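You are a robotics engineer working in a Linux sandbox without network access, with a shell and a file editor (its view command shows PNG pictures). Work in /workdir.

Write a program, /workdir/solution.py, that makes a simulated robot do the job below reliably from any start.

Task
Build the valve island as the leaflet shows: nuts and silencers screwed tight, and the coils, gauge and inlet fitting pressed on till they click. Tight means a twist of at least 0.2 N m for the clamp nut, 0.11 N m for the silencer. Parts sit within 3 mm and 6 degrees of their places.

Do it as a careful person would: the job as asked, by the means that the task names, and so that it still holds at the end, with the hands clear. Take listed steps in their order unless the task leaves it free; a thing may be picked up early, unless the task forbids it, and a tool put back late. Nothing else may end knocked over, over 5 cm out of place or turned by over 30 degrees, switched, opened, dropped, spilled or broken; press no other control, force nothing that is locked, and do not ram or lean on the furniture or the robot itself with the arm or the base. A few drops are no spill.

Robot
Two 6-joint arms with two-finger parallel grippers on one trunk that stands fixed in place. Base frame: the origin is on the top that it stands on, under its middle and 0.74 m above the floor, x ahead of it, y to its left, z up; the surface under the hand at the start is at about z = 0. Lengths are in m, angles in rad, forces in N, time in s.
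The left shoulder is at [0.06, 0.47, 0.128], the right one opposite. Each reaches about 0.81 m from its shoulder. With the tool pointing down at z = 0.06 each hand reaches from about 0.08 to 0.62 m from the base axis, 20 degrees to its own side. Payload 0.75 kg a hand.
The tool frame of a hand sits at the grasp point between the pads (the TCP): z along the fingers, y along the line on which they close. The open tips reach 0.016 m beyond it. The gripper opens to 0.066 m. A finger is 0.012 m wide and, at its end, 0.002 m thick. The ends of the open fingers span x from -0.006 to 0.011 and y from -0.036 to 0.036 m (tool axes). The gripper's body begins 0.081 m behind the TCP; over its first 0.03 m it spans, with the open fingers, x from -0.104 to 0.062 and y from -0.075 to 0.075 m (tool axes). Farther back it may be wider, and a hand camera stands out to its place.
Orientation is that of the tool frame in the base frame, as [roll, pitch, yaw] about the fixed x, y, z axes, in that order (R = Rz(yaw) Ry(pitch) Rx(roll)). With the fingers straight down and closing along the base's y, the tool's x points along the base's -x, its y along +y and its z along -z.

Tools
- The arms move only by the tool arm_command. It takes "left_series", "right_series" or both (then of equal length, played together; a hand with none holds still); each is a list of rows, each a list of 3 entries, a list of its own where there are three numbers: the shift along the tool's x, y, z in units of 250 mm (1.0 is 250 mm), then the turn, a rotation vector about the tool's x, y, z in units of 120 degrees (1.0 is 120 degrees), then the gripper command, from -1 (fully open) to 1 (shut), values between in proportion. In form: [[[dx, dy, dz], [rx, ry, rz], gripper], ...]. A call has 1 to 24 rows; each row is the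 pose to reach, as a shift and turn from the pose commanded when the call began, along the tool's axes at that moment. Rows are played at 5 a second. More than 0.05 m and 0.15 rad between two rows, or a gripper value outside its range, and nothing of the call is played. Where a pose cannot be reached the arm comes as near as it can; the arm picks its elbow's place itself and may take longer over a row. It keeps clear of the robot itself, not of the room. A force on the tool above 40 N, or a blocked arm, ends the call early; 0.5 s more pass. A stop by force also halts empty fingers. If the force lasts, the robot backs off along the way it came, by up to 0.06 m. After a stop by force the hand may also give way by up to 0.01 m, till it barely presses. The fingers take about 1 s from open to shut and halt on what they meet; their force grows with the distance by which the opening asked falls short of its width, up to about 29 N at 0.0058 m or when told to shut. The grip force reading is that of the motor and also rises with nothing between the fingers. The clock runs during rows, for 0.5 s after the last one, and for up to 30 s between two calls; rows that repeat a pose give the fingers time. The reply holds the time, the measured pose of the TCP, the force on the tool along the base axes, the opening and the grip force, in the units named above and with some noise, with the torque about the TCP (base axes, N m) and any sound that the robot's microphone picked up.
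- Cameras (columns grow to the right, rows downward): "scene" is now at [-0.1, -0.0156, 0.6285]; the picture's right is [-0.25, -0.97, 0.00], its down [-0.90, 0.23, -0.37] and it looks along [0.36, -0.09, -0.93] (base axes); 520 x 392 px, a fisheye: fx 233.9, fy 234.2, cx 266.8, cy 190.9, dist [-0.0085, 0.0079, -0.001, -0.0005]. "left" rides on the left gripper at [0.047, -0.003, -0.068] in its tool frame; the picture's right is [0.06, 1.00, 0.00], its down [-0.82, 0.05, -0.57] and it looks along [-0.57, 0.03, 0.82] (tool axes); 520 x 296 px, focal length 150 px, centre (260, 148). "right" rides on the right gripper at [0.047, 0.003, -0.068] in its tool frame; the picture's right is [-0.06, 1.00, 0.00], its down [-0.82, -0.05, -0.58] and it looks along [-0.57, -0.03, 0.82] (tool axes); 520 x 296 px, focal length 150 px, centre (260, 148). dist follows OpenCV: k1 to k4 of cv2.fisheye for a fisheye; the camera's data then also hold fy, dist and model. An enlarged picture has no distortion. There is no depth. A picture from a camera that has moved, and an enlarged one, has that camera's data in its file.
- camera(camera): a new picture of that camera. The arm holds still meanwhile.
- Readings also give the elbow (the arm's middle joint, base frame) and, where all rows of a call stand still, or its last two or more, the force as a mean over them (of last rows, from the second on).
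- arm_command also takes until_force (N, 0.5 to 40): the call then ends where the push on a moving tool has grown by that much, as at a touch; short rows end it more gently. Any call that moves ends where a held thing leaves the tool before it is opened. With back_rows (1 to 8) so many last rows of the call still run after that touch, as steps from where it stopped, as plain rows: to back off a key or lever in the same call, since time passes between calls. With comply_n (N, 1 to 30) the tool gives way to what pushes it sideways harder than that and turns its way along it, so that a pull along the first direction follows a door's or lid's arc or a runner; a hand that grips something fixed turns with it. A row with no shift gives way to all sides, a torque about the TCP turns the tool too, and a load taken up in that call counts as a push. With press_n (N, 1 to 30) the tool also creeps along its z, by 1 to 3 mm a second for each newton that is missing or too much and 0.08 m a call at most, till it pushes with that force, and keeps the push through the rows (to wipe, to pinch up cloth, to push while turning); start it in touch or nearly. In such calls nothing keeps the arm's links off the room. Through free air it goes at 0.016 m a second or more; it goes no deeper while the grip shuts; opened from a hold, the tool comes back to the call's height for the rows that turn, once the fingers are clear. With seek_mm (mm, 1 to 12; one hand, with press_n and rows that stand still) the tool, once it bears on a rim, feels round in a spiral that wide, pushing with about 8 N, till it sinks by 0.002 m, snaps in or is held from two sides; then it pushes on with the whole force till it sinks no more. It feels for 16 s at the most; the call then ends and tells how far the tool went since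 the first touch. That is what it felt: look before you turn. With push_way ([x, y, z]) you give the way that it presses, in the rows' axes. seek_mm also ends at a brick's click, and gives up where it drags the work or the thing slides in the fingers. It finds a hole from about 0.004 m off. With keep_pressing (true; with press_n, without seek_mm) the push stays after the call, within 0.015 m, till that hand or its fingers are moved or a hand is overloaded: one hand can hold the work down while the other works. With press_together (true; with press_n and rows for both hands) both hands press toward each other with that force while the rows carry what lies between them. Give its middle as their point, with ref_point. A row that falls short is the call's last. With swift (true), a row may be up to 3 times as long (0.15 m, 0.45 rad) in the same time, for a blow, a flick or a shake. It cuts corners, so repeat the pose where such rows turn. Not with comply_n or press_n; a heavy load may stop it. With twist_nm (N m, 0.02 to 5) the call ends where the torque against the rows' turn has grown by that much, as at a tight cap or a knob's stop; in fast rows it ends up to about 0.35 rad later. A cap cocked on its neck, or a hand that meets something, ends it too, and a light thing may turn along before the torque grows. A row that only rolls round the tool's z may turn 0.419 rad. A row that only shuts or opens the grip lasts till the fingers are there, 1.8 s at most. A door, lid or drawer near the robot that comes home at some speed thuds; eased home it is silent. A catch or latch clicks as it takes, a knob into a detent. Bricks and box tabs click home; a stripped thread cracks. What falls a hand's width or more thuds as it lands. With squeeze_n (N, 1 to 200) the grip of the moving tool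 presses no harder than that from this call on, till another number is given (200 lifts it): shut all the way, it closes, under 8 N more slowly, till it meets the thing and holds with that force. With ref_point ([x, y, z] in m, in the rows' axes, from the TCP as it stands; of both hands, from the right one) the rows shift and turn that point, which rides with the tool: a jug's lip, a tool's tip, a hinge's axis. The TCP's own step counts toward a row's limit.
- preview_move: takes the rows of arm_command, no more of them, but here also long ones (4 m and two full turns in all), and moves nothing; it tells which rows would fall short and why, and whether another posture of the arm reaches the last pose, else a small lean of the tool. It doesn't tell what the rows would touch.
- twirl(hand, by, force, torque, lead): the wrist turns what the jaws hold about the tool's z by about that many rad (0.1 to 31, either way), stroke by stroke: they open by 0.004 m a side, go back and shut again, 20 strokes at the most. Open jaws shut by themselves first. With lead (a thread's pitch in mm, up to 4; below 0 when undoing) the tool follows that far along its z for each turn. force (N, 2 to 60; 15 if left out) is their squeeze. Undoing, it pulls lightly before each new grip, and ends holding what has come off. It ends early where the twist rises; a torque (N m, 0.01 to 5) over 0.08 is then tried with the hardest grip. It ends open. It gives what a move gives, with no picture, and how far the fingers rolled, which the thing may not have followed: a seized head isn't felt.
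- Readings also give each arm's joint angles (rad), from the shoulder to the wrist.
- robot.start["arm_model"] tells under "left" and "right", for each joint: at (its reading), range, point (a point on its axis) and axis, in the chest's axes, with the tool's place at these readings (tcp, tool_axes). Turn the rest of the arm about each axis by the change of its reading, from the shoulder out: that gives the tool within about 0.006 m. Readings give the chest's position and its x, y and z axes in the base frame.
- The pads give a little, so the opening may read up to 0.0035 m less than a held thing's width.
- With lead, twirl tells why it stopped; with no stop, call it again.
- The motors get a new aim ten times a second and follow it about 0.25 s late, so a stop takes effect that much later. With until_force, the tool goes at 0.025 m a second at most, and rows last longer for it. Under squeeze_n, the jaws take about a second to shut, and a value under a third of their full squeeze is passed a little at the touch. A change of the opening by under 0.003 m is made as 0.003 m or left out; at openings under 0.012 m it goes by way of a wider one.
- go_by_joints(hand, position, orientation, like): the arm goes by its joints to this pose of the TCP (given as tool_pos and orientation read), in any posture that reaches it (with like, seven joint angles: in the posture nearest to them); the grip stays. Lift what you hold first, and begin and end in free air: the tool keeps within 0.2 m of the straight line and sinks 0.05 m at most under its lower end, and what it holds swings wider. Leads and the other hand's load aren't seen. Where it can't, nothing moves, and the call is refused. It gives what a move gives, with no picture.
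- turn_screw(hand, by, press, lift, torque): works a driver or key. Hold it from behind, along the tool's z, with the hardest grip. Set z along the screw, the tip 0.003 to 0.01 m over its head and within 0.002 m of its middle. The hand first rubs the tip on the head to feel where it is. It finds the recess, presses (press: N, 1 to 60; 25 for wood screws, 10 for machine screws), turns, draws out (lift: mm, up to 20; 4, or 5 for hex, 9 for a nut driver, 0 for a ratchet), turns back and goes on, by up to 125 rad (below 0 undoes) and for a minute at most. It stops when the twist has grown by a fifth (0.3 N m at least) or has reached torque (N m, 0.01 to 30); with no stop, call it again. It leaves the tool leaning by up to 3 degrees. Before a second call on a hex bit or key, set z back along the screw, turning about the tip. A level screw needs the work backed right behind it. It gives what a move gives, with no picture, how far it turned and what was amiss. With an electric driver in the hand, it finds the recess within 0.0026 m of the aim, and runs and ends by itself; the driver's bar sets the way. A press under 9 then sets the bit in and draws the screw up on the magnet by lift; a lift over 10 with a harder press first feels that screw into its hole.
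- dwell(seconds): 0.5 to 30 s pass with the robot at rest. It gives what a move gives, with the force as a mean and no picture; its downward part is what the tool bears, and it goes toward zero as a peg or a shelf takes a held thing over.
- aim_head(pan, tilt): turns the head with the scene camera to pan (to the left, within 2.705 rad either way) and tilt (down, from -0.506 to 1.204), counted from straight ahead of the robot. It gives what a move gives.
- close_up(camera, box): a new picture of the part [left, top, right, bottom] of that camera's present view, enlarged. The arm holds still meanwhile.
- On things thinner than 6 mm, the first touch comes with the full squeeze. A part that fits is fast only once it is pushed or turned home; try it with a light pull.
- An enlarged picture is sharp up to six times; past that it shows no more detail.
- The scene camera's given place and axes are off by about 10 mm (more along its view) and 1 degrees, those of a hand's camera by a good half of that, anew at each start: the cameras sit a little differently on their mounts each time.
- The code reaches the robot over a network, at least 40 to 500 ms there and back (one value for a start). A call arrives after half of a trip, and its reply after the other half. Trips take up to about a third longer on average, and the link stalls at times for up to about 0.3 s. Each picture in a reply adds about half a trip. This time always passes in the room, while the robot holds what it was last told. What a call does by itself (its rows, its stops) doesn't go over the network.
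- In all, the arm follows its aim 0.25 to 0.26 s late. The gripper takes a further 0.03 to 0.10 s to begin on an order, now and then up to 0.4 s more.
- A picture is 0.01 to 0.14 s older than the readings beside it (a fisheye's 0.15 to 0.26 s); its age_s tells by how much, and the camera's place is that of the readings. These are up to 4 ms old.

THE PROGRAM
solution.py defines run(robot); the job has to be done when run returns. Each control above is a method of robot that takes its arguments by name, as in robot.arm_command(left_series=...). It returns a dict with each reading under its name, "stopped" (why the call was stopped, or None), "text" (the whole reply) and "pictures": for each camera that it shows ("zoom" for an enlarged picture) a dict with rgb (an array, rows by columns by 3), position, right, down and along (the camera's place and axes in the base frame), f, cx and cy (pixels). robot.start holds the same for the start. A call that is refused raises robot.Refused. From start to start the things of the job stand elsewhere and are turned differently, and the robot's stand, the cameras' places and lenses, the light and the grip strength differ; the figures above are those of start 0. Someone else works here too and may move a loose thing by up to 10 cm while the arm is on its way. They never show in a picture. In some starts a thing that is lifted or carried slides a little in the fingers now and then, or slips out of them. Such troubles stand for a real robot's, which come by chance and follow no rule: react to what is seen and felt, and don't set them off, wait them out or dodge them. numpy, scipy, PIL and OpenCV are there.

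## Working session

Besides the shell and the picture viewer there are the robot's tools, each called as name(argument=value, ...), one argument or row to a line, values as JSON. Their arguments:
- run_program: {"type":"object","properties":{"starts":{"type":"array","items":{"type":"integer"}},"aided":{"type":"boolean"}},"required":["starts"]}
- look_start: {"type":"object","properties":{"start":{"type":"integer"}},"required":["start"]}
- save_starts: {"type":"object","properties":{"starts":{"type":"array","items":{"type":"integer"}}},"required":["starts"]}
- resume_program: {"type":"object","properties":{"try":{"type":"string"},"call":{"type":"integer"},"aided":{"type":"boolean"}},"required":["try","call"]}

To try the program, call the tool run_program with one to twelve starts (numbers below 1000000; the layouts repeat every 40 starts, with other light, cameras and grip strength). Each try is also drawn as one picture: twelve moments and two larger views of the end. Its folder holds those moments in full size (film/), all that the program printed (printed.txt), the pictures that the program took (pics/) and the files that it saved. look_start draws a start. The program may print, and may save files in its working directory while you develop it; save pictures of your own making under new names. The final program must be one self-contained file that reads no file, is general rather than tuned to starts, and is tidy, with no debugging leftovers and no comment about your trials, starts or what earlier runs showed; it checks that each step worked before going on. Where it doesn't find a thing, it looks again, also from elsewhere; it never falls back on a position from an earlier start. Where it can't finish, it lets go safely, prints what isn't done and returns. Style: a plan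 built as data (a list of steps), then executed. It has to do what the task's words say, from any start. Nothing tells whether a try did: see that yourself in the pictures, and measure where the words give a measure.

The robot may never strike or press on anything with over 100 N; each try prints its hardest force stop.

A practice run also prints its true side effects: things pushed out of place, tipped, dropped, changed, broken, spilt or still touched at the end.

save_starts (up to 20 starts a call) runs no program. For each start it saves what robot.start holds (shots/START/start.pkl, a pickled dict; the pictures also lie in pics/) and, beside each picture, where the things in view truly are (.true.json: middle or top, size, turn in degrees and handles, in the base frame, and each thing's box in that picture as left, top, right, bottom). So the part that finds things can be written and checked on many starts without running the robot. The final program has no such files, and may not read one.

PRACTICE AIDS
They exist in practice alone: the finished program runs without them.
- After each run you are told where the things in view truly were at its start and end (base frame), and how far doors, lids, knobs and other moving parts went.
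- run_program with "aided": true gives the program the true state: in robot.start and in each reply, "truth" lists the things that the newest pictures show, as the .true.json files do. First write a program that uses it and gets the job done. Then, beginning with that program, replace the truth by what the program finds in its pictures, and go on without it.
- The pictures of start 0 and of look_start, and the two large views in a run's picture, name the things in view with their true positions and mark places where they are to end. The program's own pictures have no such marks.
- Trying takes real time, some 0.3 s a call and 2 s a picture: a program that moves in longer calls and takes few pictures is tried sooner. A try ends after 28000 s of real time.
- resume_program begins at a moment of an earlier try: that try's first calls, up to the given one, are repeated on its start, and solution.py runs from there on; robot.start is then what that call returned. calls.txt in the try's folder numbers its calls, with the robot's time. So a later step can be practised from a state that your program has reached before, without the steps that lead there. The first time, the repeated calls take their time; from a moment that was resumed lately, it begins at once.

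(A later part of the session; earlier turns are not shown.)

```bash
cd /workdir; cat src/40_vision.py
```

```text
# ---------------------------------------------------------------- pictures and model fitting

NO_SOLIDS = np.zeros((0, FACES, 4))
LOOSE = np.array([0.05, 0.05, 0.05, 0.5, 0.5, 0.5])


def ramp(x, zero, one):
    return np.clip((x - zero) / (one - zero), 0, 1)


def chroma(rgb):
    """Red and blue against green, as logarithms, and the brightness."""
    smooth = cv2.GaussianBlur(rgb.astype(np.float32), (0, 0), 0.8) + 4
    return np.log(smooth[..., 0] / smooth[..., 1]), np.log(smooth[..., 2] / smooth[..., 1]), smooth.max(2)


def colour_gains(rgb):
    """Gains that take the colour cast out of a camera, judged by the teal bench."""
    red, blue, light = chroma(rgb)
    bench = (red < -0.2) & (np.abs(blue) < 0.2) & (light > 50)
    if bench.mean() < 0.05:
        return np.ones(3)
    cast = np.array([0.7 * (np.median(red[bench]) + 0.38), 0, np.median(blue[bench]) + 0.01])
    return np.exp(-np.clip(cast, -0.1, 0.1))


class View:
    """A pinhole picture and the camera's pose."""

    def __init__(self, rgb, f, centre, T):
        self.rgb, self.f, self.centre, self.T = rgb, f, np.asarray(centre, float), T
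        self.size = np.array(rgb.shape[1::-1])
        self.cache = {}

    @staticmethod
    def of(picture, gains, T=None):
        rgb = picture["rgb"] * gains.astype(np.float32)
        return View(rgb, picture["f"], (picture["cx"] - 0.5, picture["cy"] - 0.5), camera_pose(picture) if T is None else T)

    def at(self, T):
        """The same picture with the camera's pose given anew."""
        view = View(self.rgb, self.f, self.centre, T)
        view.cache = self.cache
        return view

    def halved(self):
        if "half" not in self.cache:
            w, h = self.size // 2
            rgb = cv2.resize(self.rgb[:2 * h, :2 * w], (w, h), interpolation=cv2.INTER_AREA)
            self.cache["half"] = View(rgb, self.f / 2, (self.centre - 0.5) / 2, self.T)
        return self.cache["half"].at(self.T)

    def coarse(self, point, grain):
        """The picture, shrunk until a pixel at the point is about as large as the grain."""
        view = self
        while view.scale(point) * grain > 1.45:
            view = view.halved()
        return view

    @property
    def eye(self):
        return self.T[:3, 3]

    def scale(self, point):
        """Pixels per metre at the point."""
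        return self.f / max((point - self.eye) @ self.T[:3, 2], 0.02)

    def project(self, points):
        local = (points - self.eye) @ self.T[:3, :3]
        return np.where(local[..., 2:] > 5e-3, local[..., :2] / np.maximum(local[..., 2:], 5e-3) * self.f + self.centre, -1e4)

    def shows(self, uv, margin=3):
        return ((uv >= margin) & (uv <= self.size - 1 - margin)).all(-1)

    def ray(self, uv):
        return self.T[:3, :3] @ np.r_[(np.asarray(uv) - self.centre) / self.f, 1]

    def hit(self, uv, height):
        ray = self.ray(uv)
        return self.eye + ray * (height - self.eye[2]) / min(ray[2], -1e-3)

    def turned(self, R, f, centre, size):
        """What a camera in the same place would see with other axes; NaN where this one saw nothing."""
        def matrix(f, c):
            return np.array([[f, 0, c[0]], [0, f, c[1]], [0, 0, 1]])
        H = matrix(self.f, self.centre) @ self.T[:3, :3].T @ R @ np.linalg.inv(matrix(f, centre))
        rgb = cv2.warpPerspective(self.rgb, H, tuple(int(s) for s in size), flags=cv2.INTER_LINEAR | cv2.WARP_INVERSE_MAP,
                                  borderValue=(np.nan,) * 3)
        return View(rgb, f, centre, pose(R, self.eye))

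    def facing(self, point, grain, half):
        """A small view straight at the point, with pixels of the given size there."""
        R = swing(self.T[:3, 2], unit(point - self.eye)) @ self.T[:3, :3]
        return self.coarse(point, grain).turned(R, norm(point - self.eye) / grain, (half, half), (2 * half + 1,) * 2)

    @property
    def tone(self):
        if "tone" not in self.cache:
            self.cache["tone"] = cv2.GaussianBlur(16 * np.sqrt(self.rgb + 6), (0, 0), 0.7)
        return self.cache["tone"]

    @property
    def paints(self):
        """For each paint, how well every pixel agrees with it."""
        if "paints" not in self.cache:
            red, blue, light = chroma(self.rgb)
            is_blue, is_red = ramp(blue, 0.18, 0.36), ramp(red, 0.55, 0.85)
            warm = ramp(red, -0.36, -0.18) * (1 - is_red)
            brass = warm * ramp(blue, -0.25, -0.45)
            sinter = ramp(red, 0.0, 0.12) * (1 - is_red) * ramp(blue, -0.1, -0.22) * (1 - 0.7 * ramp(blue, -0.6, -0.9))
            green = ramp(blue, -0.18, -0.32) * ramp(red, -0.3, -0.45)
            grey = ramp(red, -0.2, -0.09) * ramp(red, 0.35, 0.2) * ramp(np.abs(blue + 0.05), 0.28, 0.18)
            dark = ramp(light, 62, 38) * (1 - is_blue) * (1 - is_red) * (1 - brass)
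            black = np.maximum(dark, grey * (0.3 + 0.7 * ramp(light, 105, 65)))
            steel = grey * ramp(light, 40, 75)
            self.cache["paints"] = np.nan_to_num(np.array([is_blue, is_red, brass, sinter, green, black, steel]), nan=0.3)
        return self.cache["paints"]

    def paint_at(self, paint, uv):
        pixel = np.clip(np.rint(uv), 0, self.size - 1).astype(int)
        return self.paints[paint.astype(int), pixel[..., 1], pixel[..., 0]]

    def edge_maps(self):
        """For eight directions, how near every pixel is to an edge that runs that way."""
        gx, gy = cv2.Sobel(self.tone, -1, 1, 0) / 4, cv2.Sobel(self.tone, -1, 0, 1) / 4
        xx, xy, yy = (gx * gx).sum(2), (gx * gy).sum(2), (gy * gy).sum(2)
        energy = xx + yy + 1e-6
        strength, maps = ramp(np.sqrt(energy), 4, 22), []
        for a in np.arange(8) * np.pi / 4:
            along = np.clip(((xx - yy) * np.cos(a) + 2 * xy * np.sin(a)) / energy, 0, 1)
            maps.append(cv2.GaussianBlur(np.nan_to_num(strength * along ** 3, nan=0.3).astype(np.float32), (0, 0), 0.7))
        return np.array(maps)


def camera_pose(picture):
    u, _, v = np.linalg.svd(np.array([picture["right"], picture["down"], picture["along"]]).T)
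    return pose(u @ v, picture["position"])


def visible(shape, T, eye, blockers=NO_SOLIDS, most=None):
    """The edge and skin samples of a placed shape that can be seen from the eye, in the shape's frame."""
    back = inv(T)
    eye, blockers, result = apply(back, eye), moved_solids(blockers, back), []
    for rows, limit in ((shape.outline(eye), most), (shape.surface(eye), most or 400)):
        if limit and len(rows) > limit:
            rows = rows[(np.arange(limit) * 0.6180339887 % 1 * len(rows)).astype(int)]
        rows = rows[~hidden(shape.solid, eye, rows[:, :3])]
        result.append(rows[~hidden(blockers, eye, rows[:, :3], 0.3 * MM)])
    return result


def trace(view, T, edges):
    """Edge samples in a picture: pixel, normal (outward at the outline), whether on the outline, whether shown."""
    points = apply(T, edges[:, :3])
    uv = view.project(points)
    along, out = (view.project(points + 1e-4 * edges[:, k:k + 3] @ T[:3, :3].T) - uv for k in (3, 6))
    normal = unit(along)[:, ::-1] * (1, -1)
    normal *= np.where((normal * out).sum(1) < 0, -1, 1)[:, None]
    return uv, normal, np.abs(edges[:, 6:9]).sum(1) > 0, view.shows(uv)


def match_edges(view, T, edges, reach):
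    """The picture's edge that is likeliest for each sample: samples, pixel, normal, offset, strength."""
    uv, normal, border, shown = trace(view, T, edges)
    edges, uv, normal, border = edges[shown], uv[shown], normal[shown], border[shown]
    if not len(edges):
        return edges, uv, normal, np.zeros(0), np.zeros(0)
    steps = np.arange(-np.ceil(reach) - 1, np.ceil(reach) + 1.1, 0.5)
    grid, along = uv[:, None] + normal[:, None] * steps[:, None], normal[:, None, ::-1] * (1, -1)
    lines = [cv2.remap(view.tone, (grid + k * along).astype(np.float32), None, cv2.INTER_LINEAR,
                       borderMode=cv2.BORDER_REPLICATE) for k in (-1.2, 0, 1.2)]
    profile = np.nan_to_num(sum(lines) / 3)
    slope = np.linalg.norm(profile[:, 2:] - profile[:, :-2], axis=2)
    askew = np.linalg.norm(np.nan_to_num(lines[2] - lines[0]), axis=2)[:, 2:-2] / 2.4
    before, here, after = slope[:, :-2], slope[:, 1:-1], slope[:, 2:]
    strength = ramp(here, 3, 13) * ramp(askew / (here + 1e-6), 0.9, 0.4) * (here >= after) * (here > before)
    paint = edges[:, 10:11]
    inner, outer = (view.paint_at(paint, grid[:, 2:-2] + k * normal[:, None]) for k in (-1.8, 1.8))
    speckled = (paint == SINTER) * 0.4
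    merit = strength * (1 + here / 120) * np.where(border[:, None], 0.6 - speckled + (0.4 + speckled) * (inner - outer).clip(-0.5), 1)
    best = (merit * np.exp(-0.5 * (steps[2:-2] / (0.7 * reach)) ** 2)).argmax(1)
    pick = np.arange(len(best)), best
    offset = steps[2:-2][best] + (0.25 * (before - after) / np.minimum(before - 2 * here + after, -1e-6))[pick].clip(-0.3, 0.3)
    return edges, uv + normal * offset[:, None], normal, offset, strength[pick] * (merit[pick] > 0)


@dataclass
class Fit:
    T: np.ndarray
    score: float
    edges: float = 0.0
    seen: float = 0.0                       # the length of edge in sight, mm
    information: np.ndarray = field(default=None, repr=False)


def refine(views, shape, T, reaches, spread=LOOSE, blockers=NO_SOLIDS, pivot=None, expected=None):
    """Moves a shape until its edges lie on those of the pictures, which share one camera pose.

    reaches are search widths in mm; spread tells how far the pose may stray from the expected one,
    along and about the axes in which the camera's pose is given; pivot is a point of the shape.
    """
    pivot = shape.edge[:, :3].mean(0) if pivot is None else pivot
    expected = T if expected is None else expected
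    stiffness, information = np.diag(1 / np.asarray(spread) ** 2), np.zeros((6, 6))
    if shape.rolls:
        across = np.eye(3) - np.outer(T[:3, 2], T[:3, 2])
        stiffness[3:, 3:] = across @ stiffness[3:, 3:] @ across + 20 * np.eye(3)
    for stage, reach in enumerate(reaches):
        if stage in (0, 2):
            edges, skin = visible(shape, T, views[0].eye, blockers)
        matches, middle = [], apply(T, pivot)
        for view in views:
            view = view.coarse(middle, reach * MM / 3.5)
            scale = view.scale(middle) * MM
            matches.append((view, max(1.5, reach * scale), np.hypot(0.4, 0.12 * scale), match_edges(view, T, edges, max(1.5, reach * scale))))
        for tightness in (0.6, 0.45, 0.33):
            middle = apply(T, pivot)
            information, pull = np.zeros((6, 6)), np.zeros(6)
            for view, width, noise, (used, target, normal, _, strength) in matches:
                points = apply(T, used[:, :3])
                local = (points - view.eye) @ view.T[:3, :3]
                depth = np.maximum(local[:, 2:], 5e-3)
                error = ((view.project(points) - target) * normal).sum(1)
                way = np.c_[normal, -(normal * local[:, :2]).sum(1) / depth[:, 0]] * view.f / depth @ view.T[:3, :3].T
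                J = np.c_[way, np.cross(points - middle, way)]
                weight = strength * used[:, 9] / 6 / noise ** 2 / (1 + (error / max(1.5 * noise, tightness * width)) ** 2) ** 2
                information += J.T * weight @ J
                pull += J.T @ (weight * error)
            stray = np.r_[middle - apply(expected, pivot), rotvec(T[:3, :3] @ expected[:3, :3].T)]
            step = -np.linalg.solve(information + stiffness, pull + stiffness @ stray)
            T = shift(*(middle + step[:3])) @ pose(rot(step[3:])) @ shift(*-middle) @ T
    fit = judge(views[-1], T, edges, skin, apply(T, pivot))
    fit.score *= 0.5 + 0.5 * ramp(fit.seen, 15, 70)
    fit.information = information
    return fit


def judge(view, T, edges, skin, middle):
    """How well a picture bears out a pose, by edges, by colour and by the lack of that colour all round."""
    view = view.coarse(middle, 0.35 * MM)
    slack = max(0.9, 0.45 * MM * view.scale(middle))
    used, uv, normal, offset, strength = match_edges(view, T, edges, 2 * slack)
    pixels = view.project(apply(T, skin[:, :3]))
    shown = view.shows(pixels)
    if len(used) < 8:
        return Fit(T, 0.0)
    sharp = np.average(strength * np.exp(-0.5 * (offset / slack) ** 2), weights=used[:, 9])
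    colour = np.average(view.paint_at(skin[shown, 4], pixels[shown]), weights=skin[shown, 3]) if shown.any() else 0
    border = np.abs(used[:, 6:9]).sum(1) > 0
    spill = np.average(view.paint_at(used[:, 10], uv + 3 * slack * normal), weights=used[:, 9] * border + 1e-9)
    return Fit(T, 0.6 * sharp + 0.4 * colour - 0.15 * spill, sharp, used[:, 9].sum())


def sweep(view, shape, poses, middle, reach, grain, blockers=NO_SOLIDS, best=5):
    """Slides each pose across the line of sight; returns the best as (score, pose, new line of sight)."""
    radius = max(np.linalg.norm(apply(poses[0], shape.edge[:, :3]) - middle, axis=1).max(), 0.01)
    steps = int(np.ceil(reach / grain))
    half = int(1.15 * radius / grain) + 4
    small = view.facing(middle, grain, half + steps)
    maps = np.concatenate([small.edge_maps(), small.paints]).astype(np.float32)
    windows = np.lib.stride_tricks.sliding_window_view(maps, (2 * steps + 1,) * 2, (1, 2))
    found = []
    for T in poses:
        edges, skin = visible(shape, T, small.eye, blockers, most=130)
        if len(edges) < 10 or not len(skin):
            continue
        uv, normal, border, _ = trace(small, T, edges)
        way = np.rint(np.arctan2(normal[:, 1], normal[:, 0]) * 8 / np.pi) % 8
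        layers = np.r_[way, 8 + skin[:, 4], 8 + edges[border, 10]].astype(int)
        pixels = np.vstack([uv, small.project(apply(T, skin[:, :3])), (uv + 2.5 * normal)[border]])
        x, y = np.clip(np.rint(pixels - steps), 0, 2 * half).astype(int).T
        weights = np.concatenate([k * w / (w.sum() + 1e-9) for k, w in ((0.6, edges[:, 9]), (0.4, skin[:, 3]), (-0.15, edges[border, 9]))])
        scores = np.tensordot(weights.astype(np.float32), windows[layers, y, x], 1)
        row, column = np.unravel_index(scores.argmax(), scores.shape)
        found.append((scores.max(), T, small.ray((column + half, row + half))))
    return sorted(found, key=lambda item: -item[0])[:best]


ON_SUPPORT = np.array([0.05, 0.05, 2 * MM, 1.2 * DEG, 1.2 * DEG, 1.0])


def locate(views, shape, pivot, poses, reach, grain, spread=ON_SUPPORT, blockers=NO_SOLIDS, best=5, finest=0.6, level=EZ):
    """The best fit among poses that may each be off by the reach, within the plane whose normal is level."""
    middle = np.mean([apply(T, pivot) for T in poses], 0)
    fits, eye = [Fit(poses[0], 0.0)], views[0].eye
    for _, T, ray in sweep(views[0], shape, poses, middle, reach, grain, blockers, best):
        was = apply(T, pivot)
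        ray = swing(unit(middle - eye), unit(ray)) @ (was - eye)
        move = eye + ray * ((was - eye) @ level) / (ray @ level + 1e-9) - was
        if norm(move) < 4 * reach + 0.01:
            reaches = np.geomspace(3 * grain / MM, finest, 4)
            fits.append(refine(views[-1:], shape, shift(*move) @ T, reaches, spread, blockers, pivot))
    if shape.rolls and len(fits) > 1:
        T = max(fits, key=lambda fit: fit.score).T
        fits += [refine(views[-1:], shape, T @ spin(k * 15 * DEG), reaches[1:], spread, blockers, pivot) for k in (-1, 1, 2)]
    return max(fits, key=lambda fit: fit.score)


def resting_poses(kind, view, pixel, floor, grain, rests):
    """Every way a part may rest on a level support with its middle at the pixel."""
    poses = []
    for down in rests:
        upright = abs(down[2]) > 0.999
        period = 2 * np.pi / (kind.turns if upright else 1 + kind.flips)
        count = max(1, int(np.ceil(period * kind.radius / (4.5 * grain))))
        height = apply(kind.resting(down, 0, (0, 0, floor)), kind.centre)[2]
        spot = view.hit(pixel, height) * (1, 1, 0) + EZ * floor
        poses += [kind.resting(down, period * k / count, spot) for k in range(count)]
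    return poses


def grain_for(kind):
    return max(0.9 * MM, kind.radius / 32)


def locate_resting(views, kind, pixel, floor, reach, blockers, finest=0.6):
    """The best fit of a part near the pixel; the way it usually rests is preferred a little."""
    grain, fits = grain_for(kind), []
    for rests, handicap in ((kind.rests[:1], 0.0), (kind.rests[1:], 0.05)):
        poses = resting_poses(kind, views[0], pixel, floor, grain, rests)
        fits.append(locate(views, kind.shape, kind.centre, poses, reach, grain, ON_SUPPORT, blockers, 3, finest))
        fits[-1].score -= handicap
        if fits[0].score > 0.85:
            break
    return max(fits, key=lambda fit: fit.score)


def search_island(view, shape, expected, blockers):
    """Finds the manifold in a wide picture although the camera's pose may be off by some degrees."""
    small, steps, found = view.halved(), 16, []
    maps = np.pad(small.edge_maps(), ((0, 0), (steps, steps), (steps, steps)))
    windows = np.lib.stride_tricks.sliding_window_view(maps, (2 * steps + 1,) * 2, (1, 2))
    for rise, yaw in itertools.product(np.linspace(-0.02, 0.02, 5), np.linspace(-4.5, 4.5, 7) * DEG):
        T = shift(z=rise) @ expected @ spin(yaw)
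        uv, normal, _, shown = trace(small, T, visible(shape, T, view.eye, blockers, most=350)[0])
        if shown.any():
            way = np.rint(np.arctan2(normal[shown, 1], normal[shown, 0]) * 8 / np.pi).astype(int) % 8
            x, y = np.rint(uv[shown]).astype(int).T
            scores = windows[way, y, x].sum(0) / (len(x) + 20)
            offset = np.array(np.unravel_index(scores.argmax(), scores.shape))[::-1] - steps
            turn = swing(unit(small.ray(uv[shown].mean(0))), unit(small.ray(uv[shown].mean(0) + offset)))
            found.append((scores.max(), shift(*view.eye) @ pose(turn) @ shift(*-view.eye) @ T))

    def best(starts, reaches):
        return max((refine([view], shape, T, reaches, LOOSE, blockers, np.zeros(3)) for T in starts), key=lambda fit: fit.edges)

    fit = best([expected] + [T for _, T in sorted(found, key=lambda item: -item[0])[:4]], (10, 7, 4.5, 3, 2, 1.3))
    for slides in (np.linspace(-0.024, 0.024, 9), np.linspace(-0.006, 0.006, 5)):
        fit = best([fit.T @ shift(x) for x in slides], (3.5, 3, 2.2, 1.6, 1.2, 1))
    return fit


def needle_turn(view, T):
    """The angle of the gauge's needle in the gauge's frame."""
    spokes = circle(180)[:, None] * np.linspace(4, 10, 7)[:, None] * MM + KINDS["gauge"].centre * 2
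    uv = view.project(apply(T, spokes)).astype(np.float32)
    light = cv2.remap(view.tone, uv, None, cv2.INTER_LINEAR, borderMode=cv2.BORDER_REPLICATE).mean((1, 2))
    return np.argmin(light + np.roll(light, 1) + np.roll(light, -1)) * 2 * DEG
```

```bash
cd /workdir; cat src/50_bench.py src/60_arm.py
```

```text
# ---------------------------------------------------------------- the bench as it is believed to be

SHOULDERS = {"left": np.array([0.06, 0.47, 0.128]), "right": np.array([0.06, -0.47, 0.128])}
FROM_ABOVE = np.array([[0.0, -1, 0], [-1, 0, 0], [0, 0, -1]])
PLAN_CORNER, PLAN_SIZE = np.array([0.76, 0.78]), (1560, 880)
LEAST_SCORE = 0.5


def robot_shape():
    feet = Shape(8).round(53, 0, 12, BLACK).round(42, 12, 60, BLACK)
    for shoulder in SHOULDERS.values():
        feet.round(106, 0, 20, BLACK, shoulder[:2] / MM).round(66, 20, 165, BLACK, shoulder[:2] / MM)
    return Shape.union([(feet, np.eye(4)), (Shape(8).round(26, 50, 520, BLACK), spin(-14 * DEG, EY))])


ROBOT = robot_shape()


def plan_view(views):
    """Pictures from one place, joined as seen from straight above with a millimetre per pixel on the bench."""
    eye = views[0].eye
    centre = (PLAN_CORNER - eye[:2])[::-1] / MM
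    rgb = np.full((*PLAN_SIZE[::-1], 3), np.nan, np.float32)
    for view in views:
        inner = View(view.rgb[2:-2, 2:-2], view.f, view.centre - 2, view.T)
        tile = inner.turned(FROM_ABOVE, eye[2] / MM, centre, PLAN_SIZE).rgb
        rgb = np.where(np.isnan(rgb), tile, rgb)
    return View(rgb, eye[2] / MM, centre, pose(FROM_ABOVE, eye))


def silhouette(view, points, grow=0):
    mask = np.zeros(view.rgb.shape[:2], np.uint8)
    uv = view.project(points)
    uv = uv[(np.abs(uv) < 9e3).all(1)]
    if len(uv) > 2:
        hull = cv2.convexHull(np.rint(uv).astype(np.int32))
        cv2.fillConvexPoly(mask, hull, 1)
        if grow:
            cv2.polylines(mask, [hull], True, 1, 2 * grow)
    return mask > 0


def blobs(mask, least):
    """The connected patches of a mask as arrays of pixels, largest first."""
    count, labels, stats, _ = cv2.connectedComponentsWithStats(mask.astype(np.uint8))
    patches = []
    for i in sorted(range(1, count), key=lambda i: -stats[i, 4]):
        x, y, w, h, area = stats[i]
        if area >= least:
            patches.append(np.argwhere(labels[y:y + h, x:x + w] == i)[:, ::-1] + (x, y))
    return patches


def opened(mask, width):
    return cv2.morphologyEx(mask.astype(np.uint8), cv2.MORPH_OPEN, np.ones((width, width), np.uint8)) > 0


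def levelled(T, height):
    return pose(rot(EZ * np.arctan2(T[1, 0], T[0, 0])), (T[0, 3], T[1, 3], height))


class Bench:
    """Fixtures and parts; the holder, the rack and installed parts are kept in the manifold's frame."""

    def __init__(self):
        self.manifold = self.holder = self.rack = None
        self.leaflet = Shape()
        self.loose, self.installed = [], []

    def fixtures(self):
        return [(MANIFOLD, self.manifold), (HOLDER, self.manifold @ self.holder), (RACK, self.manifold @ self.rack)]

    def members(self, without=None):
        """Everything but the robot's arms, as (shape, pose) pairs."""
        return (self.fixtures() + [(ROBOT, np.eye(4)), (self.leaflet, np.eye(4))]
                + [(p.kind.shape, p.T) for p in self.loose if p is not without]
                + [(p.kind.shape, self.manifold @ p.T) for p in self.installed if p is not without])

    def solids(self, near, reach, without=None, skip=None):
        """The pieces that may hide something near a point."""
        solids = np.concatenate([moved_solids(s.solid, T) for s, T in self.members(without) if s is not skip])
        return solids[(solids[..., :3] @ near - solids[..., 3]).max(1) < reach]

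    def cloud(self, without=None):
        return np.vstack([apply(T, shape.cloud) for shape, T in self.members(without)])

    def missing(self, known):
        """How many parts of each kind are neither installed nor among those known."""
        return {kind: sum(step.kind is kind for step in PLAN) - sum(p.kind is kind for p in self.installed + known)
                for kind in KINDS.values()}

    def island(self):
        """The manifold with what is installed on it, as one shape."""
        return Shape.union([(MANIFOLD, np.eye(4))] + [(p.kind.shape, p.T) for p in self.installed])

    def floors(self, view, pixel):
        """The heights of the supports that a thing seen at the pixel may rest on."""
        heights = []
        for shape, T in self.fixtures():
            point = view.hit(pixel, T[2, 3] + 8 * MM) - EZ * 12 * MM
            if distance_to(shape.solid[:1], apply(inv(T), [point]))[0] < 6 * MM:
                heights.append(T[2, 3])
        return heights + [0.0]

    def find_fixtures(self, plan):
        """Finds the manifold with the seal rack and the holder beside it; returns its pose as the camera has it."""
        steel, fits = opened(plan.paints[STEEL] > 0.5, 9), []
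        for patch in blobs(steel, 9000):
            middle, size, angle = cv2.minAreaRect(patch.astype(np.float32))
            if 250 < max(size) < 450 and 50 < min(size) < 170:
                yaw = -np.pi / 2 - angle * DEG + np.pi / 2 * (size[0] < size[1])
                spot = plan.hit(middle, MANIFOLD_TOP * MM)
                for half in (0, np.pi):
                    poses = [pose(rot(EZ * (yaw + half + k * DEG)), spot) for k in range(-9, 10)]
                    fit = locate([plan], MANIFOLD, np.zeros(3), poses, 0.05, 2 * MM, 3 * ON_SUPPORT, finest=1.2)
                    seals = silhouette(plan, apply(fit.T, cuboid((-0.45, -0.18), (-0.08, 0.08), (0, 0))))
                    fits.append((fit.score + 0.1 * ramp((plan.paints[GREEN][seals] > 0.5).sum(), 500, 2000), fit.T))
        if not fits or max(score for score, _ in fits) < LEAST_SCORE:
            return None
        T = max(fits, key=lambda item: item[0])[1]
        for name, shape, side, top in (("holder", HOLDER, 1, HOLDER_TOP), ("rack", RACK, -1, RACK_TOP)):
            guess = T @ shift(side * 0.315, -0.02, (top - MANIFOLD_TOP) * MM)
            fit = locate([plan], shape, np.zeros(3), [guess], 0.06, 2 * MM, 4 * ON_SUPPORT, finest=1.2)
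            agrees = norm((fit.T - guess)[:2, 3]) < 0.02
            setattr(self, name, inv(T) @ (guess if agrees or fit.score < LEAST_SCORE else fit.T))
        self.manifold = np.eye(4)
        whole = Shape.union(self.fixtures())
        seen = refine([plan], whole, T, (10, 7, 5, 3, 2, 1.2), [0.02] * 3 + [1.5 * DEG] * 2 + [1], pivot=np.zeros(3)).T
        self.manifold = levelled(seen, MANIFOLD_TOP * MM)
        return seen

    def find_leaflet(self, plan):
        """The leaflet leans back from its foot; it counts as a wall that is somewhat steeper."""
        pale = cv2.morphologyEx((plan.paints[STEEL] * (plan.rgb[..., 1] > 110) > 0.5).astype(np.uint8), cv2.MORPH_CLOSE, np.ones((5, 5)))
        pale = opened(pale, 7) & self.top(plan) & ~silhouette(plan, apply(self.manifold, MANIFOLD.cloud), 10)
        for patch in blobs(pale, 10000)[:1]:
            hull = cv2.approxPolyDP(cv2.convexHull(patch.astype(np.int32)), 8, True)[:, 0]
            corners = np.array([plan.hit(pixel, 0) for pixel in hull])
            sides = [(a, b) for a, b in zip(corners, np.roll(corners, -1, 0)) if norm(b - a) > 0.2]
            if sides:
                a, b = min(sides, key=lambda side: norm(side[0] + side[1]))
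                back = unit(np.cross(b - a, EZ))
                back *= np.sign(back @ a)
                up = np.cos(15 * DEG) * EZ + np.sin(15 * DEG) * back
                wall = Shape(10).box((max(norm(b - a) / MM, 430), 10), 0, 320, STEEL, (0, 4))
                self.leaflet = Shape.union([(wall, pose(np.c_[np.cross(back, EZ), np.cross(up, np.cross(back, EZ)), up], (a + b) / 2))])

    @staticmethod
    def top(plan):
        """The pixels within the outline of the bench's teal top."""
        red, blue, light = chroma(plan.rgb)
        teal = opened((red < -0.16) & (np.abs(blue) < 0.15) & (light > 45), 9)
        mask = np.zeros(teal.shape, np.uint8)
        patches = blobs(teal, 4000)
        if patches:
            cv2.fillConvexPoly(mask, cv2.convexHull(np.vstack(patches).astype(np.int32)), 1)
        return mask > 0

    def find_parts(self, plan, wanted, known=(), covered=None):
        """Finds up to the wanted number of each kind in a view from above, apart from those known."""
        free = self.top(plan) & ~silhouette(plan, self.leaflet.cloud, 2)
        if covered is not None:
            free &= ~covered
        for part in known:
            free &= ~silhouette(plan, apply(part.T, part.kind.corners), 2)
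        for part in self.installed:
            free &= ~silhouette(plan, apply(self.manifold @ part.T, part.kind.corners), 2)
        plain = np.ones_like(free)
        for shape, T in self.fixtures():
            for piece in shape.solid:
                points = shape.edge[distance_to(piece[None], shape.edge[:, :3]) < 0.5 * MM, :3]
                plain &= ~silhouette(plan, apply(T, points), 2)
        for x, y in [(0, 0)] + [shoulder[:2] for shoulder in SHOULDERS.values()]:
            plain &= ~silhouette(plan, ROBOT.cloud[np.hypot(*(ROBOT.cloud[:, :2] - (x, y)).T) < 0.12], 3)
        deck = silhouette(plan, apply(self.manifold, cuboid((-0.153, 0.153), (-0.032, 0.032), (0, 0))))
        places = {STEEL: plain, BLACK: plain | deck}
        wanted, found, tried = dict(wanted), [], []
        for _ in range(3):
            candidates = []
            for kind in (k for k, count in wanted.items() if count > 0):
                mask = (plan.paints[kind.paint] > 0.5) & free & places.get(kind.paint, True)
                for pixel in seeds(mask, kind):
                    if any(k is kind and norm(pixel - p) < 5 for k, p in tried):
                        continue
                    tried.append((kind, pixel))
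                    for floor in self.floors(plan, pixel):
                        blockers = self.solids(plan.hit(pixel, floor), 0.07 + kind.radius)
                        fit = locate_resting([plan], kind, pixel, floor, max(0.45 * kind.radius, 0.018), blockers, 1.2)
                        candidates.append(Part(kind, shift(z=floor - kind.lowest(fit.T)) @ fit.T, fit.score))
            before = len(found)
            for part in sorted(candidates, key=lambda p: -p.score - 0.04 * np.log(p.kind.radius)):
                mask = silhouette(plan, apply(part.T, part.kind.corners))
                if part.score > LEAST_SCORE and wanted[part.kind] and mask.any() and free[mask].mean() > 0.55:
                    found.append(part)
                    wanted[part.kind] -= 1
                    free &= ~silhouette(plan, apply(part.T, part.kind.corners), 2)
            if len(found) == before:
                break
        return found


def seeds(mask, kind):
    """Pixels around which a part of this kind may lie, from the patches of its colour."""
    mask = opened(cv2.morphologyEx(mask.astype(np.uint8), cv2.MORPH_CLOSE, np.ones((3, 3))), 2 if kind.area < 200 else 4)
    pixels = []
    for patch in blobs(mask, 0.25 * kind.area):
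        length = max(cv2.minAreaRect(patch.astype(np.float32))[1]) * MM
        if len(patch) > 12 * kind.area or length < 0.4 * kind.radius * (kind.area > 200):
            continue
        groups = [patch]
        if length > 3 * kind.radius:
            along = (patch - patch.mean(0)) @ np.linalg.svd(patch - patch.mean(0), full_matrices=False)[2][0]
            groups = np.array_split(patch[np.argsort(along)], 2)
        pixels += [group.mean(0) for group in groups]
    return pixels[:14]


# ---------------------------------------------------------------- the robot

FULL_OPENING = 0.066
STICTION = np.array([3.0, 13.0, 6.5, 3.5, 4.0, 3.5]) * 1e-3      # how far a joint trails its aim, rad
LEAD_SHARE = np.array([0.85, 0.9, 0.8, 0.85, 0.3, 0.8])
ERROR_SPREAD = np.r_[[0.05] * 6, [0.015] * 3, [0.005] * 3, [0.012] * 3]  # joint offsets, sag, camera mount


class Setback(Exception):
    """A move or a check went wrong; the step can be tried again."""


class Link:
    """The robot's controls and its latest readings."""

    def __init__(self, robot):
        self.robot = robot
        self.readings = dict(robot.start)
        self.gains = {name: colour_gains(picture["rgb"]) for name, picture in robot.start["pictures"].items()}

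    def call(self, control, **arguments):
        try:
            reply = getattr(self.robot, control)(**arguments)
        except self.robot.Refused as refusal:
            raise Setback(f"{control} was refused: {refusal}") from refusal
        self.readings.update(reply)
        DEV.call(control, arguments, reply)  #dev
        return reply

    def picture(self, camera, box=None):
        if box is None:
            return self.call("camera", camera=camera)["pictures"][camera]
        return self.call("close_up", camera=camera, box=[float(v) for v in box])["pictures"]["zoom"]


@dataclass
class Sighting:
    """A known thing as a hand's camera saw it, kept to learn the arm's errors from."""
    joints: np.ndarray      # None for the hand's own fingers
    seen: np.ndarray        # the thing's pose in the camera's frame
    pivot: np.ndarray
    weight: np.ndarray


class Arm:
    """One arm with its hand and camera. Poses that go in and out are true ones, not the motors' readings."""

    def __init__(self, link, side):
        self.link, self.side, self.shoulder = link, side, SHOULDERS[side]
        self.errors = np.zeros(len(ERROR_SPREAD))
        self.sightings = []
        self.grip = FULL_OPENING
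        self.aim = self.read = self.reading()
        self.slack = np.zeros(6)
        self.drift = np.eye(4)      # how far off its camera last saw the manifold
        self.lens = link.robot.start["pictures"][side]
        self.mounts = [inv(self.read) @ camera_pose(self.lens)]
        self.stated_mount = self.mounts[0]
        self.fresh = False

    def reading(self):
        r = self.link.readings
        return pose(Rotation.from_euler("xyz", r[self.side + "_orientation"]).as_matrix(), r[self.side + "_tool_pos"])

    @property
    def opening(self):
        return self.link.readings[self.side + "_opening"]

    @property
    def joints(self):
        return self.joints_of(self.read)

    def joints_of(self, T):
        wrist = T[:3, 3] - HAND * T[:3, 2] - self.shoulder
        excess = max(0.0, norm(wrist) - (UPPER + FORE - 1e-5))
        return inverse(self.shoulder, shift(*(-excess * unit(wrist))) @ T)

    def deviation(self, q, errors=None):
        """By how much the joints truly stand off their readings."""
        e = self.errors if errors is None else errors
        pitch = q[..., 1] + q[..., 2] - np.pi / 2
        result = e[:6] + 0 * q
        result[..., 1] += e[6] * (np.sin(q[..., 1] + ELBOW_SET) - 0.6)
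        result[..., 3] += e[7] * np.sin(q[..., 3]) * np.sin(q[..., 4])
        result[..., 4] += e[8] * np.cos(pitch + q[..., 4])
        return result

    def tool_at(self, q, errors=None):
        return forward(self.shoulder, q + self.deviation(q, errors))

    @property
    def tool(self):
        return self.tool_at(self.joints)

    def mount(self, errors=None):
        return self.stated_mount @ twist((self.errors if errors is None else errors)[9:])

    def solve(self, T):
        """The joint readings at which the tool truly has this pose, or these poses."""
        q = inverse(self.shoulder, T)
        return q - self.deviation(q - self.errors[:6])

    def effort(self, T):
        """How awkward it is to hold these poses; infinite where the arm cannot."""
        q = self.solve(T)
        room = np.minimum(q - JOINT_LOW, JOINT_HIGH - q)
        bend = q[..., 2] + min(self.errors[2], 0)
        fine = (room > 0.07).all(-1) & (bend > 0.5) & (q[..., 4] > 0.35) & (np.abs(q[..., 0]) < 2.3) & (np.abs(q[..., 3]) < 1.5)
        return np.where(fine, 2 * ramp(bend, 1.0, 0.4) + ramp(room.min(-1), 0.3, 0) + 0.1 * np.abs(q[..., 5]), np.inf)

    # -- moving

    def rows(self, aims):
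        grip = float(np.clip(1 - 2 * self.grip / FULL_OPENING, -1, 1))
        steps = [untwist(inv(self.aim) @ T) for T in aims]
        return {self.side + "_series": [[(s[:3] / 0.25).tolist(), (s[3:] / (120 * DEG)).tolist(), grip] for s in steps]}

    def play(self, aims, **options):
        """Sends poses as the motors count them; returns the last reply."""
        for first in range(0, len(aims), 24):
            batch = aims[first:first + 24]
            reply = self.link.call("arm_command", **self.rows(batch), **options)
            self.aim, self.read, self.fresh = batch[-1], self.reading(), True
            if reply["stopped"] or "press_n" in options or "out of reach" in reply["text"]:
                self.resume()
                break
        return reply

    def resume(self):
        """Takes up the pose in which a stop or one of the robot's own routines has left the arm."""
        self.aim = self.read = self.reading()
        self.slack = np.zeros(6)

    def between(self, stops, pace):
        """Rows that lead through joint angles at a share of the top speed, and slow down at the end."""
        aims, start = [], self.joints_of(self.aim)
        for end in stops:
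            probes = [forward(self.shoulder, start + (end - start) * t) for t in np.linspace(0, 1, 5)]
            longest = np.max([gap(a, b) for a, b in zip(probes, probes[1:])], 0) * 4
            count = int(max(longest[0] / 0.046, longest[1] / 0.138, np.abs(end - start).max() / 0.16) / pace) + 1
            shares = np.arange(1, count + 1) / count
            if end is stops[-1] and longest[0] / count > 5 * MM:
                shares = np.r_[shares[:-1], 1 - 0.4 / count, 1 - 0.12 / count, 1]
            aims += [forward(self.shoulder, start + (end - start) * t) for t in shares]
            start = end
        return aims

    def run(self, stops, pace=1.0, hold=0, free=True, **options):
        """Goes through joint readings, with the aim led by as much as the joints will trail."""
        led, before, lead = [], self.joints, self.slack
        for q in stops:
            change, before = q - before, q
            lead = np.where(np.abs(change) > 4e-4, np.sign(change) * STICTION * LEAD_SHARE, lead)
            led.append(q + lead)
        aims = self.between(led, pace)
        reply = self.play(aims + aims[-1:] * hold, **options)
        if reply["stopped"] and free:
            raise Setback(f"the {self.side} arm was stopped: {reply['stopped']}")
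        if free:
            far = (np.abs(change) > 3 * STICTION) & (np.arange(6) != 4) & (self.aim is aims[-1])
            lag = np.clip(self.joints_of(self.aim) - self.joints, -STICTION, STICTION)
            self.slack = np.where(far, np.sign(change) * STICTION, lag)
            self.aim = forward(self.shoulder, self.joints + self.slack)
        return reply

    def straight(self, start, end):
        """Joint readings along a straight line of the tool; the first step is short, to take up the slack."""
        distance, angle = gap(start, end)
        count = int(max(distance / 0.035, angle / 0.3)) + 1
        shares = np.arange(1, count + 1) / count
        turn = rotvec(start[:3, :3].T @ end[:3, :3])
        stops = [self.solve(pose(start[:3, :3] @ rot(turn * t), start[:3, 3] + (end - start)[:3, 3] * t))
                 for t in (np.r_[1.5 * MM / distance, shares] if distance > 4 * MM else shares)]
        if np.isnan(stops).any():
            raise Setback(f"the {self.side} arm cannot reach there")
        return stops

    def line(self, T, pace=0.5, **options):
        return self.run(self.straight(self.tool, T), pace, **options)

    def settle(self, T, point=(0, 0, 0), across=0.4 * MM, along=1.0 * MM, yaw=0.5 * DEG, tries=5):
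        """Brings a point that rides with the tool to where it is at pose T; the light joints do the fine work."""
        for attempt in range(tries + 1):
            q, tool = self.joints, self.tool
            lever = tool[:3, :3] @ point
            error = np.r_[apply(T, point) - apply(tool, point), rotvec(T[:3, :3] @ tool[:3, :3].T)]
            coarse = abs(error[2]) > along or norm(error[3:5]) > 1.0 * DEG
            if attempt == tries or not coarse and norm(error[:2]) < across and abs(error[5]) < yaw:
                return error
            J = forward(self.shoulder, q + self.deviation(q), True)[1]
            J[:3] += np.cross(J[3:].T, lever).T
            weights = 1 / np.array([0.1 * MM, 0.1 * MM, 0.3 * MM if coarse else 1.0, 0.5 * DEG, 0.5 * DEG, 0.1 * DEG])
            used = np.array([True, coarse, coarse, True, True, True])
            step = np.zeros(6)
            step[used] = np.linalg.lstsq(J[:, used] * weights[:, None], error * weights, rcond=None)[0]
            self.run([q + step], pace=0.1, hold=3)

    def set_grip(self, opening, rows=1):
        self.grip = min(opening, FULL_OPENING)
        return self.play([self.aim] * rows)

    # -- seeing

    def look(self, around=None):
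        """A picture with the camera's true pose; enlarged to the given points, if any."""
        box = None
        if around is not None:
            wide = View.of(self.lens, np.ones(3), self.tool @ self.mount())
            uv = np.clip(wide.project(around), 0, wide.size)
            size = np.clip((np.ptp(uv, axis=0) / wide.size).max() * 1.1, 0.17, 1) * wide.size
            corner = np.clip((uv.min(0) + uv.max(0) - size) / 2, 0, wide.size - size)
            box = (*corner, *(corner + size))
        picture = self.link.picture(self.side, box)
        if self.fresh and len(self.mounts) < 30:
            self.mounts.append(inv(self.read) @ camera_pose(picture))
            self.stated_mount = self.mounts[0] @ twist(np.median([untwist(inv(self.mounts[0]) @ M) for M in self.mounts], 0))
        self.read, self.fresh = camera_pose(picture) @ inv(self.stated_mount), False
        return View.of(picture, self.link.gains[self.side], self.tool @ self.mount())

    def fingers(self):
        return moved_solids(finger_solids(self.opening), self.tool)

    def note(self, view, fit, pivot, of_fingers=False):
        """Keeps a good fit of the manifold or of the fingers for the next calibration."""
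        floor = np.array([0.25 * MM] * 3 + [0.1 * DEG] * 3) * (1 if of_fingers else 1.6)
        spread = np.linalg.inv(fit.information + np.diag(1 / LOOSE ** 2)) + np.diag(floor ** 2)
        weight = np.linalg.cholesky(np.linalg.inv(spread)).T
        self.sightings.append(Sighting(None if of_fingers else self.joints, inv(view.T) @ fit.T, pivot, weight))

    def misfits(self, errors, manifold):
        result, mount = [errors / ERROR_SPREAD], self.mount(errors)
        for s in self.sightings:
            known = np.eye(4) if s.joints is None else manifold
            T = (np.eye(4) if s.joints is None else self.tool_at(s.joints, errors)) @ mount @ s.seen
            turn = cv2.Rodrigues(T[:3, :3] @ known[:3, :3].T)[0].ravel()
            result.append(s.weight @ np.r_[apply(T, s.pivot) - apply(known, s.pivot), turn])
        return np.concatenate(result)

    def study_fingers(self, view):
        """Learns from the fingertips in a picture how the camera truly sits on the hand."""
        view, shape, tips = view.at(self.mount()), finger_edges(self.opening), EZ * 0.012
        shape.skin = table_of(np.array(mirrored([[0.004, self.opening / 2 + 0.004, 0]]))[:, 0], unit(EX - EZ), 1, BLACK)
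        fit = locate([view], shape, tips, [shift(*(view.eye - tips) * k) for k in (-0.1, -0.05, 0, 0.05, 0.1)],
                     0.014, 1.2 * MM, [0.01] * 3 + [0.8 * DEG] * 3, finest=0.8, level=unit(view.eye - tips))
        DEV.show("fingers", view, shape, fit)  #dev
        if fit.edges > 0.55:
            self.note(view, fit, tips, of_fingers=True)


def calibrate(arms, manifold):
    """Fits the arms' errors and the manifold's place to all sightings; returns the manifold's pose."""
    n = len(ERROR_SPREAD)

    def placed(x):
        return pose(rot(EZ * x[-1]) @ manifold[:3, :3], manifold[:3, 3] + x[-4:-1])

    def misfits(x):
        level = (manifold[2, 3] + x[-2] - MANIFOLD_TOP * MM) / (0.5 * MM)
        return np.concatenate([arm.misfits(x[k * n:k * n + n], placed(x)) for k, arm in enumerate(arms)]
                              + [[level], x[-4:] / (0.015, 0.015, 1, 0.02)])

    start = np.concatenate([arm.errors for arm in arms] + [np.zeros(4)])
    x = least_squares(misfits, start, x_scale=0.01, loss="soft_l1", f_scale=2, max_nfev=15).x
    for k, arm in enumerate(arms):
        arm.errors = x[k * n:k * n + n]
    DEV.say("calibrated", *[np.r_[a.errors[:9] / DEG, a.errors[9:12] / MM, a.errors[12:] / DEG] for a in arms], DEV.mmdeg(placed(x)), "rms", misfits(x).std())  #dev
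    return placed(x)
```

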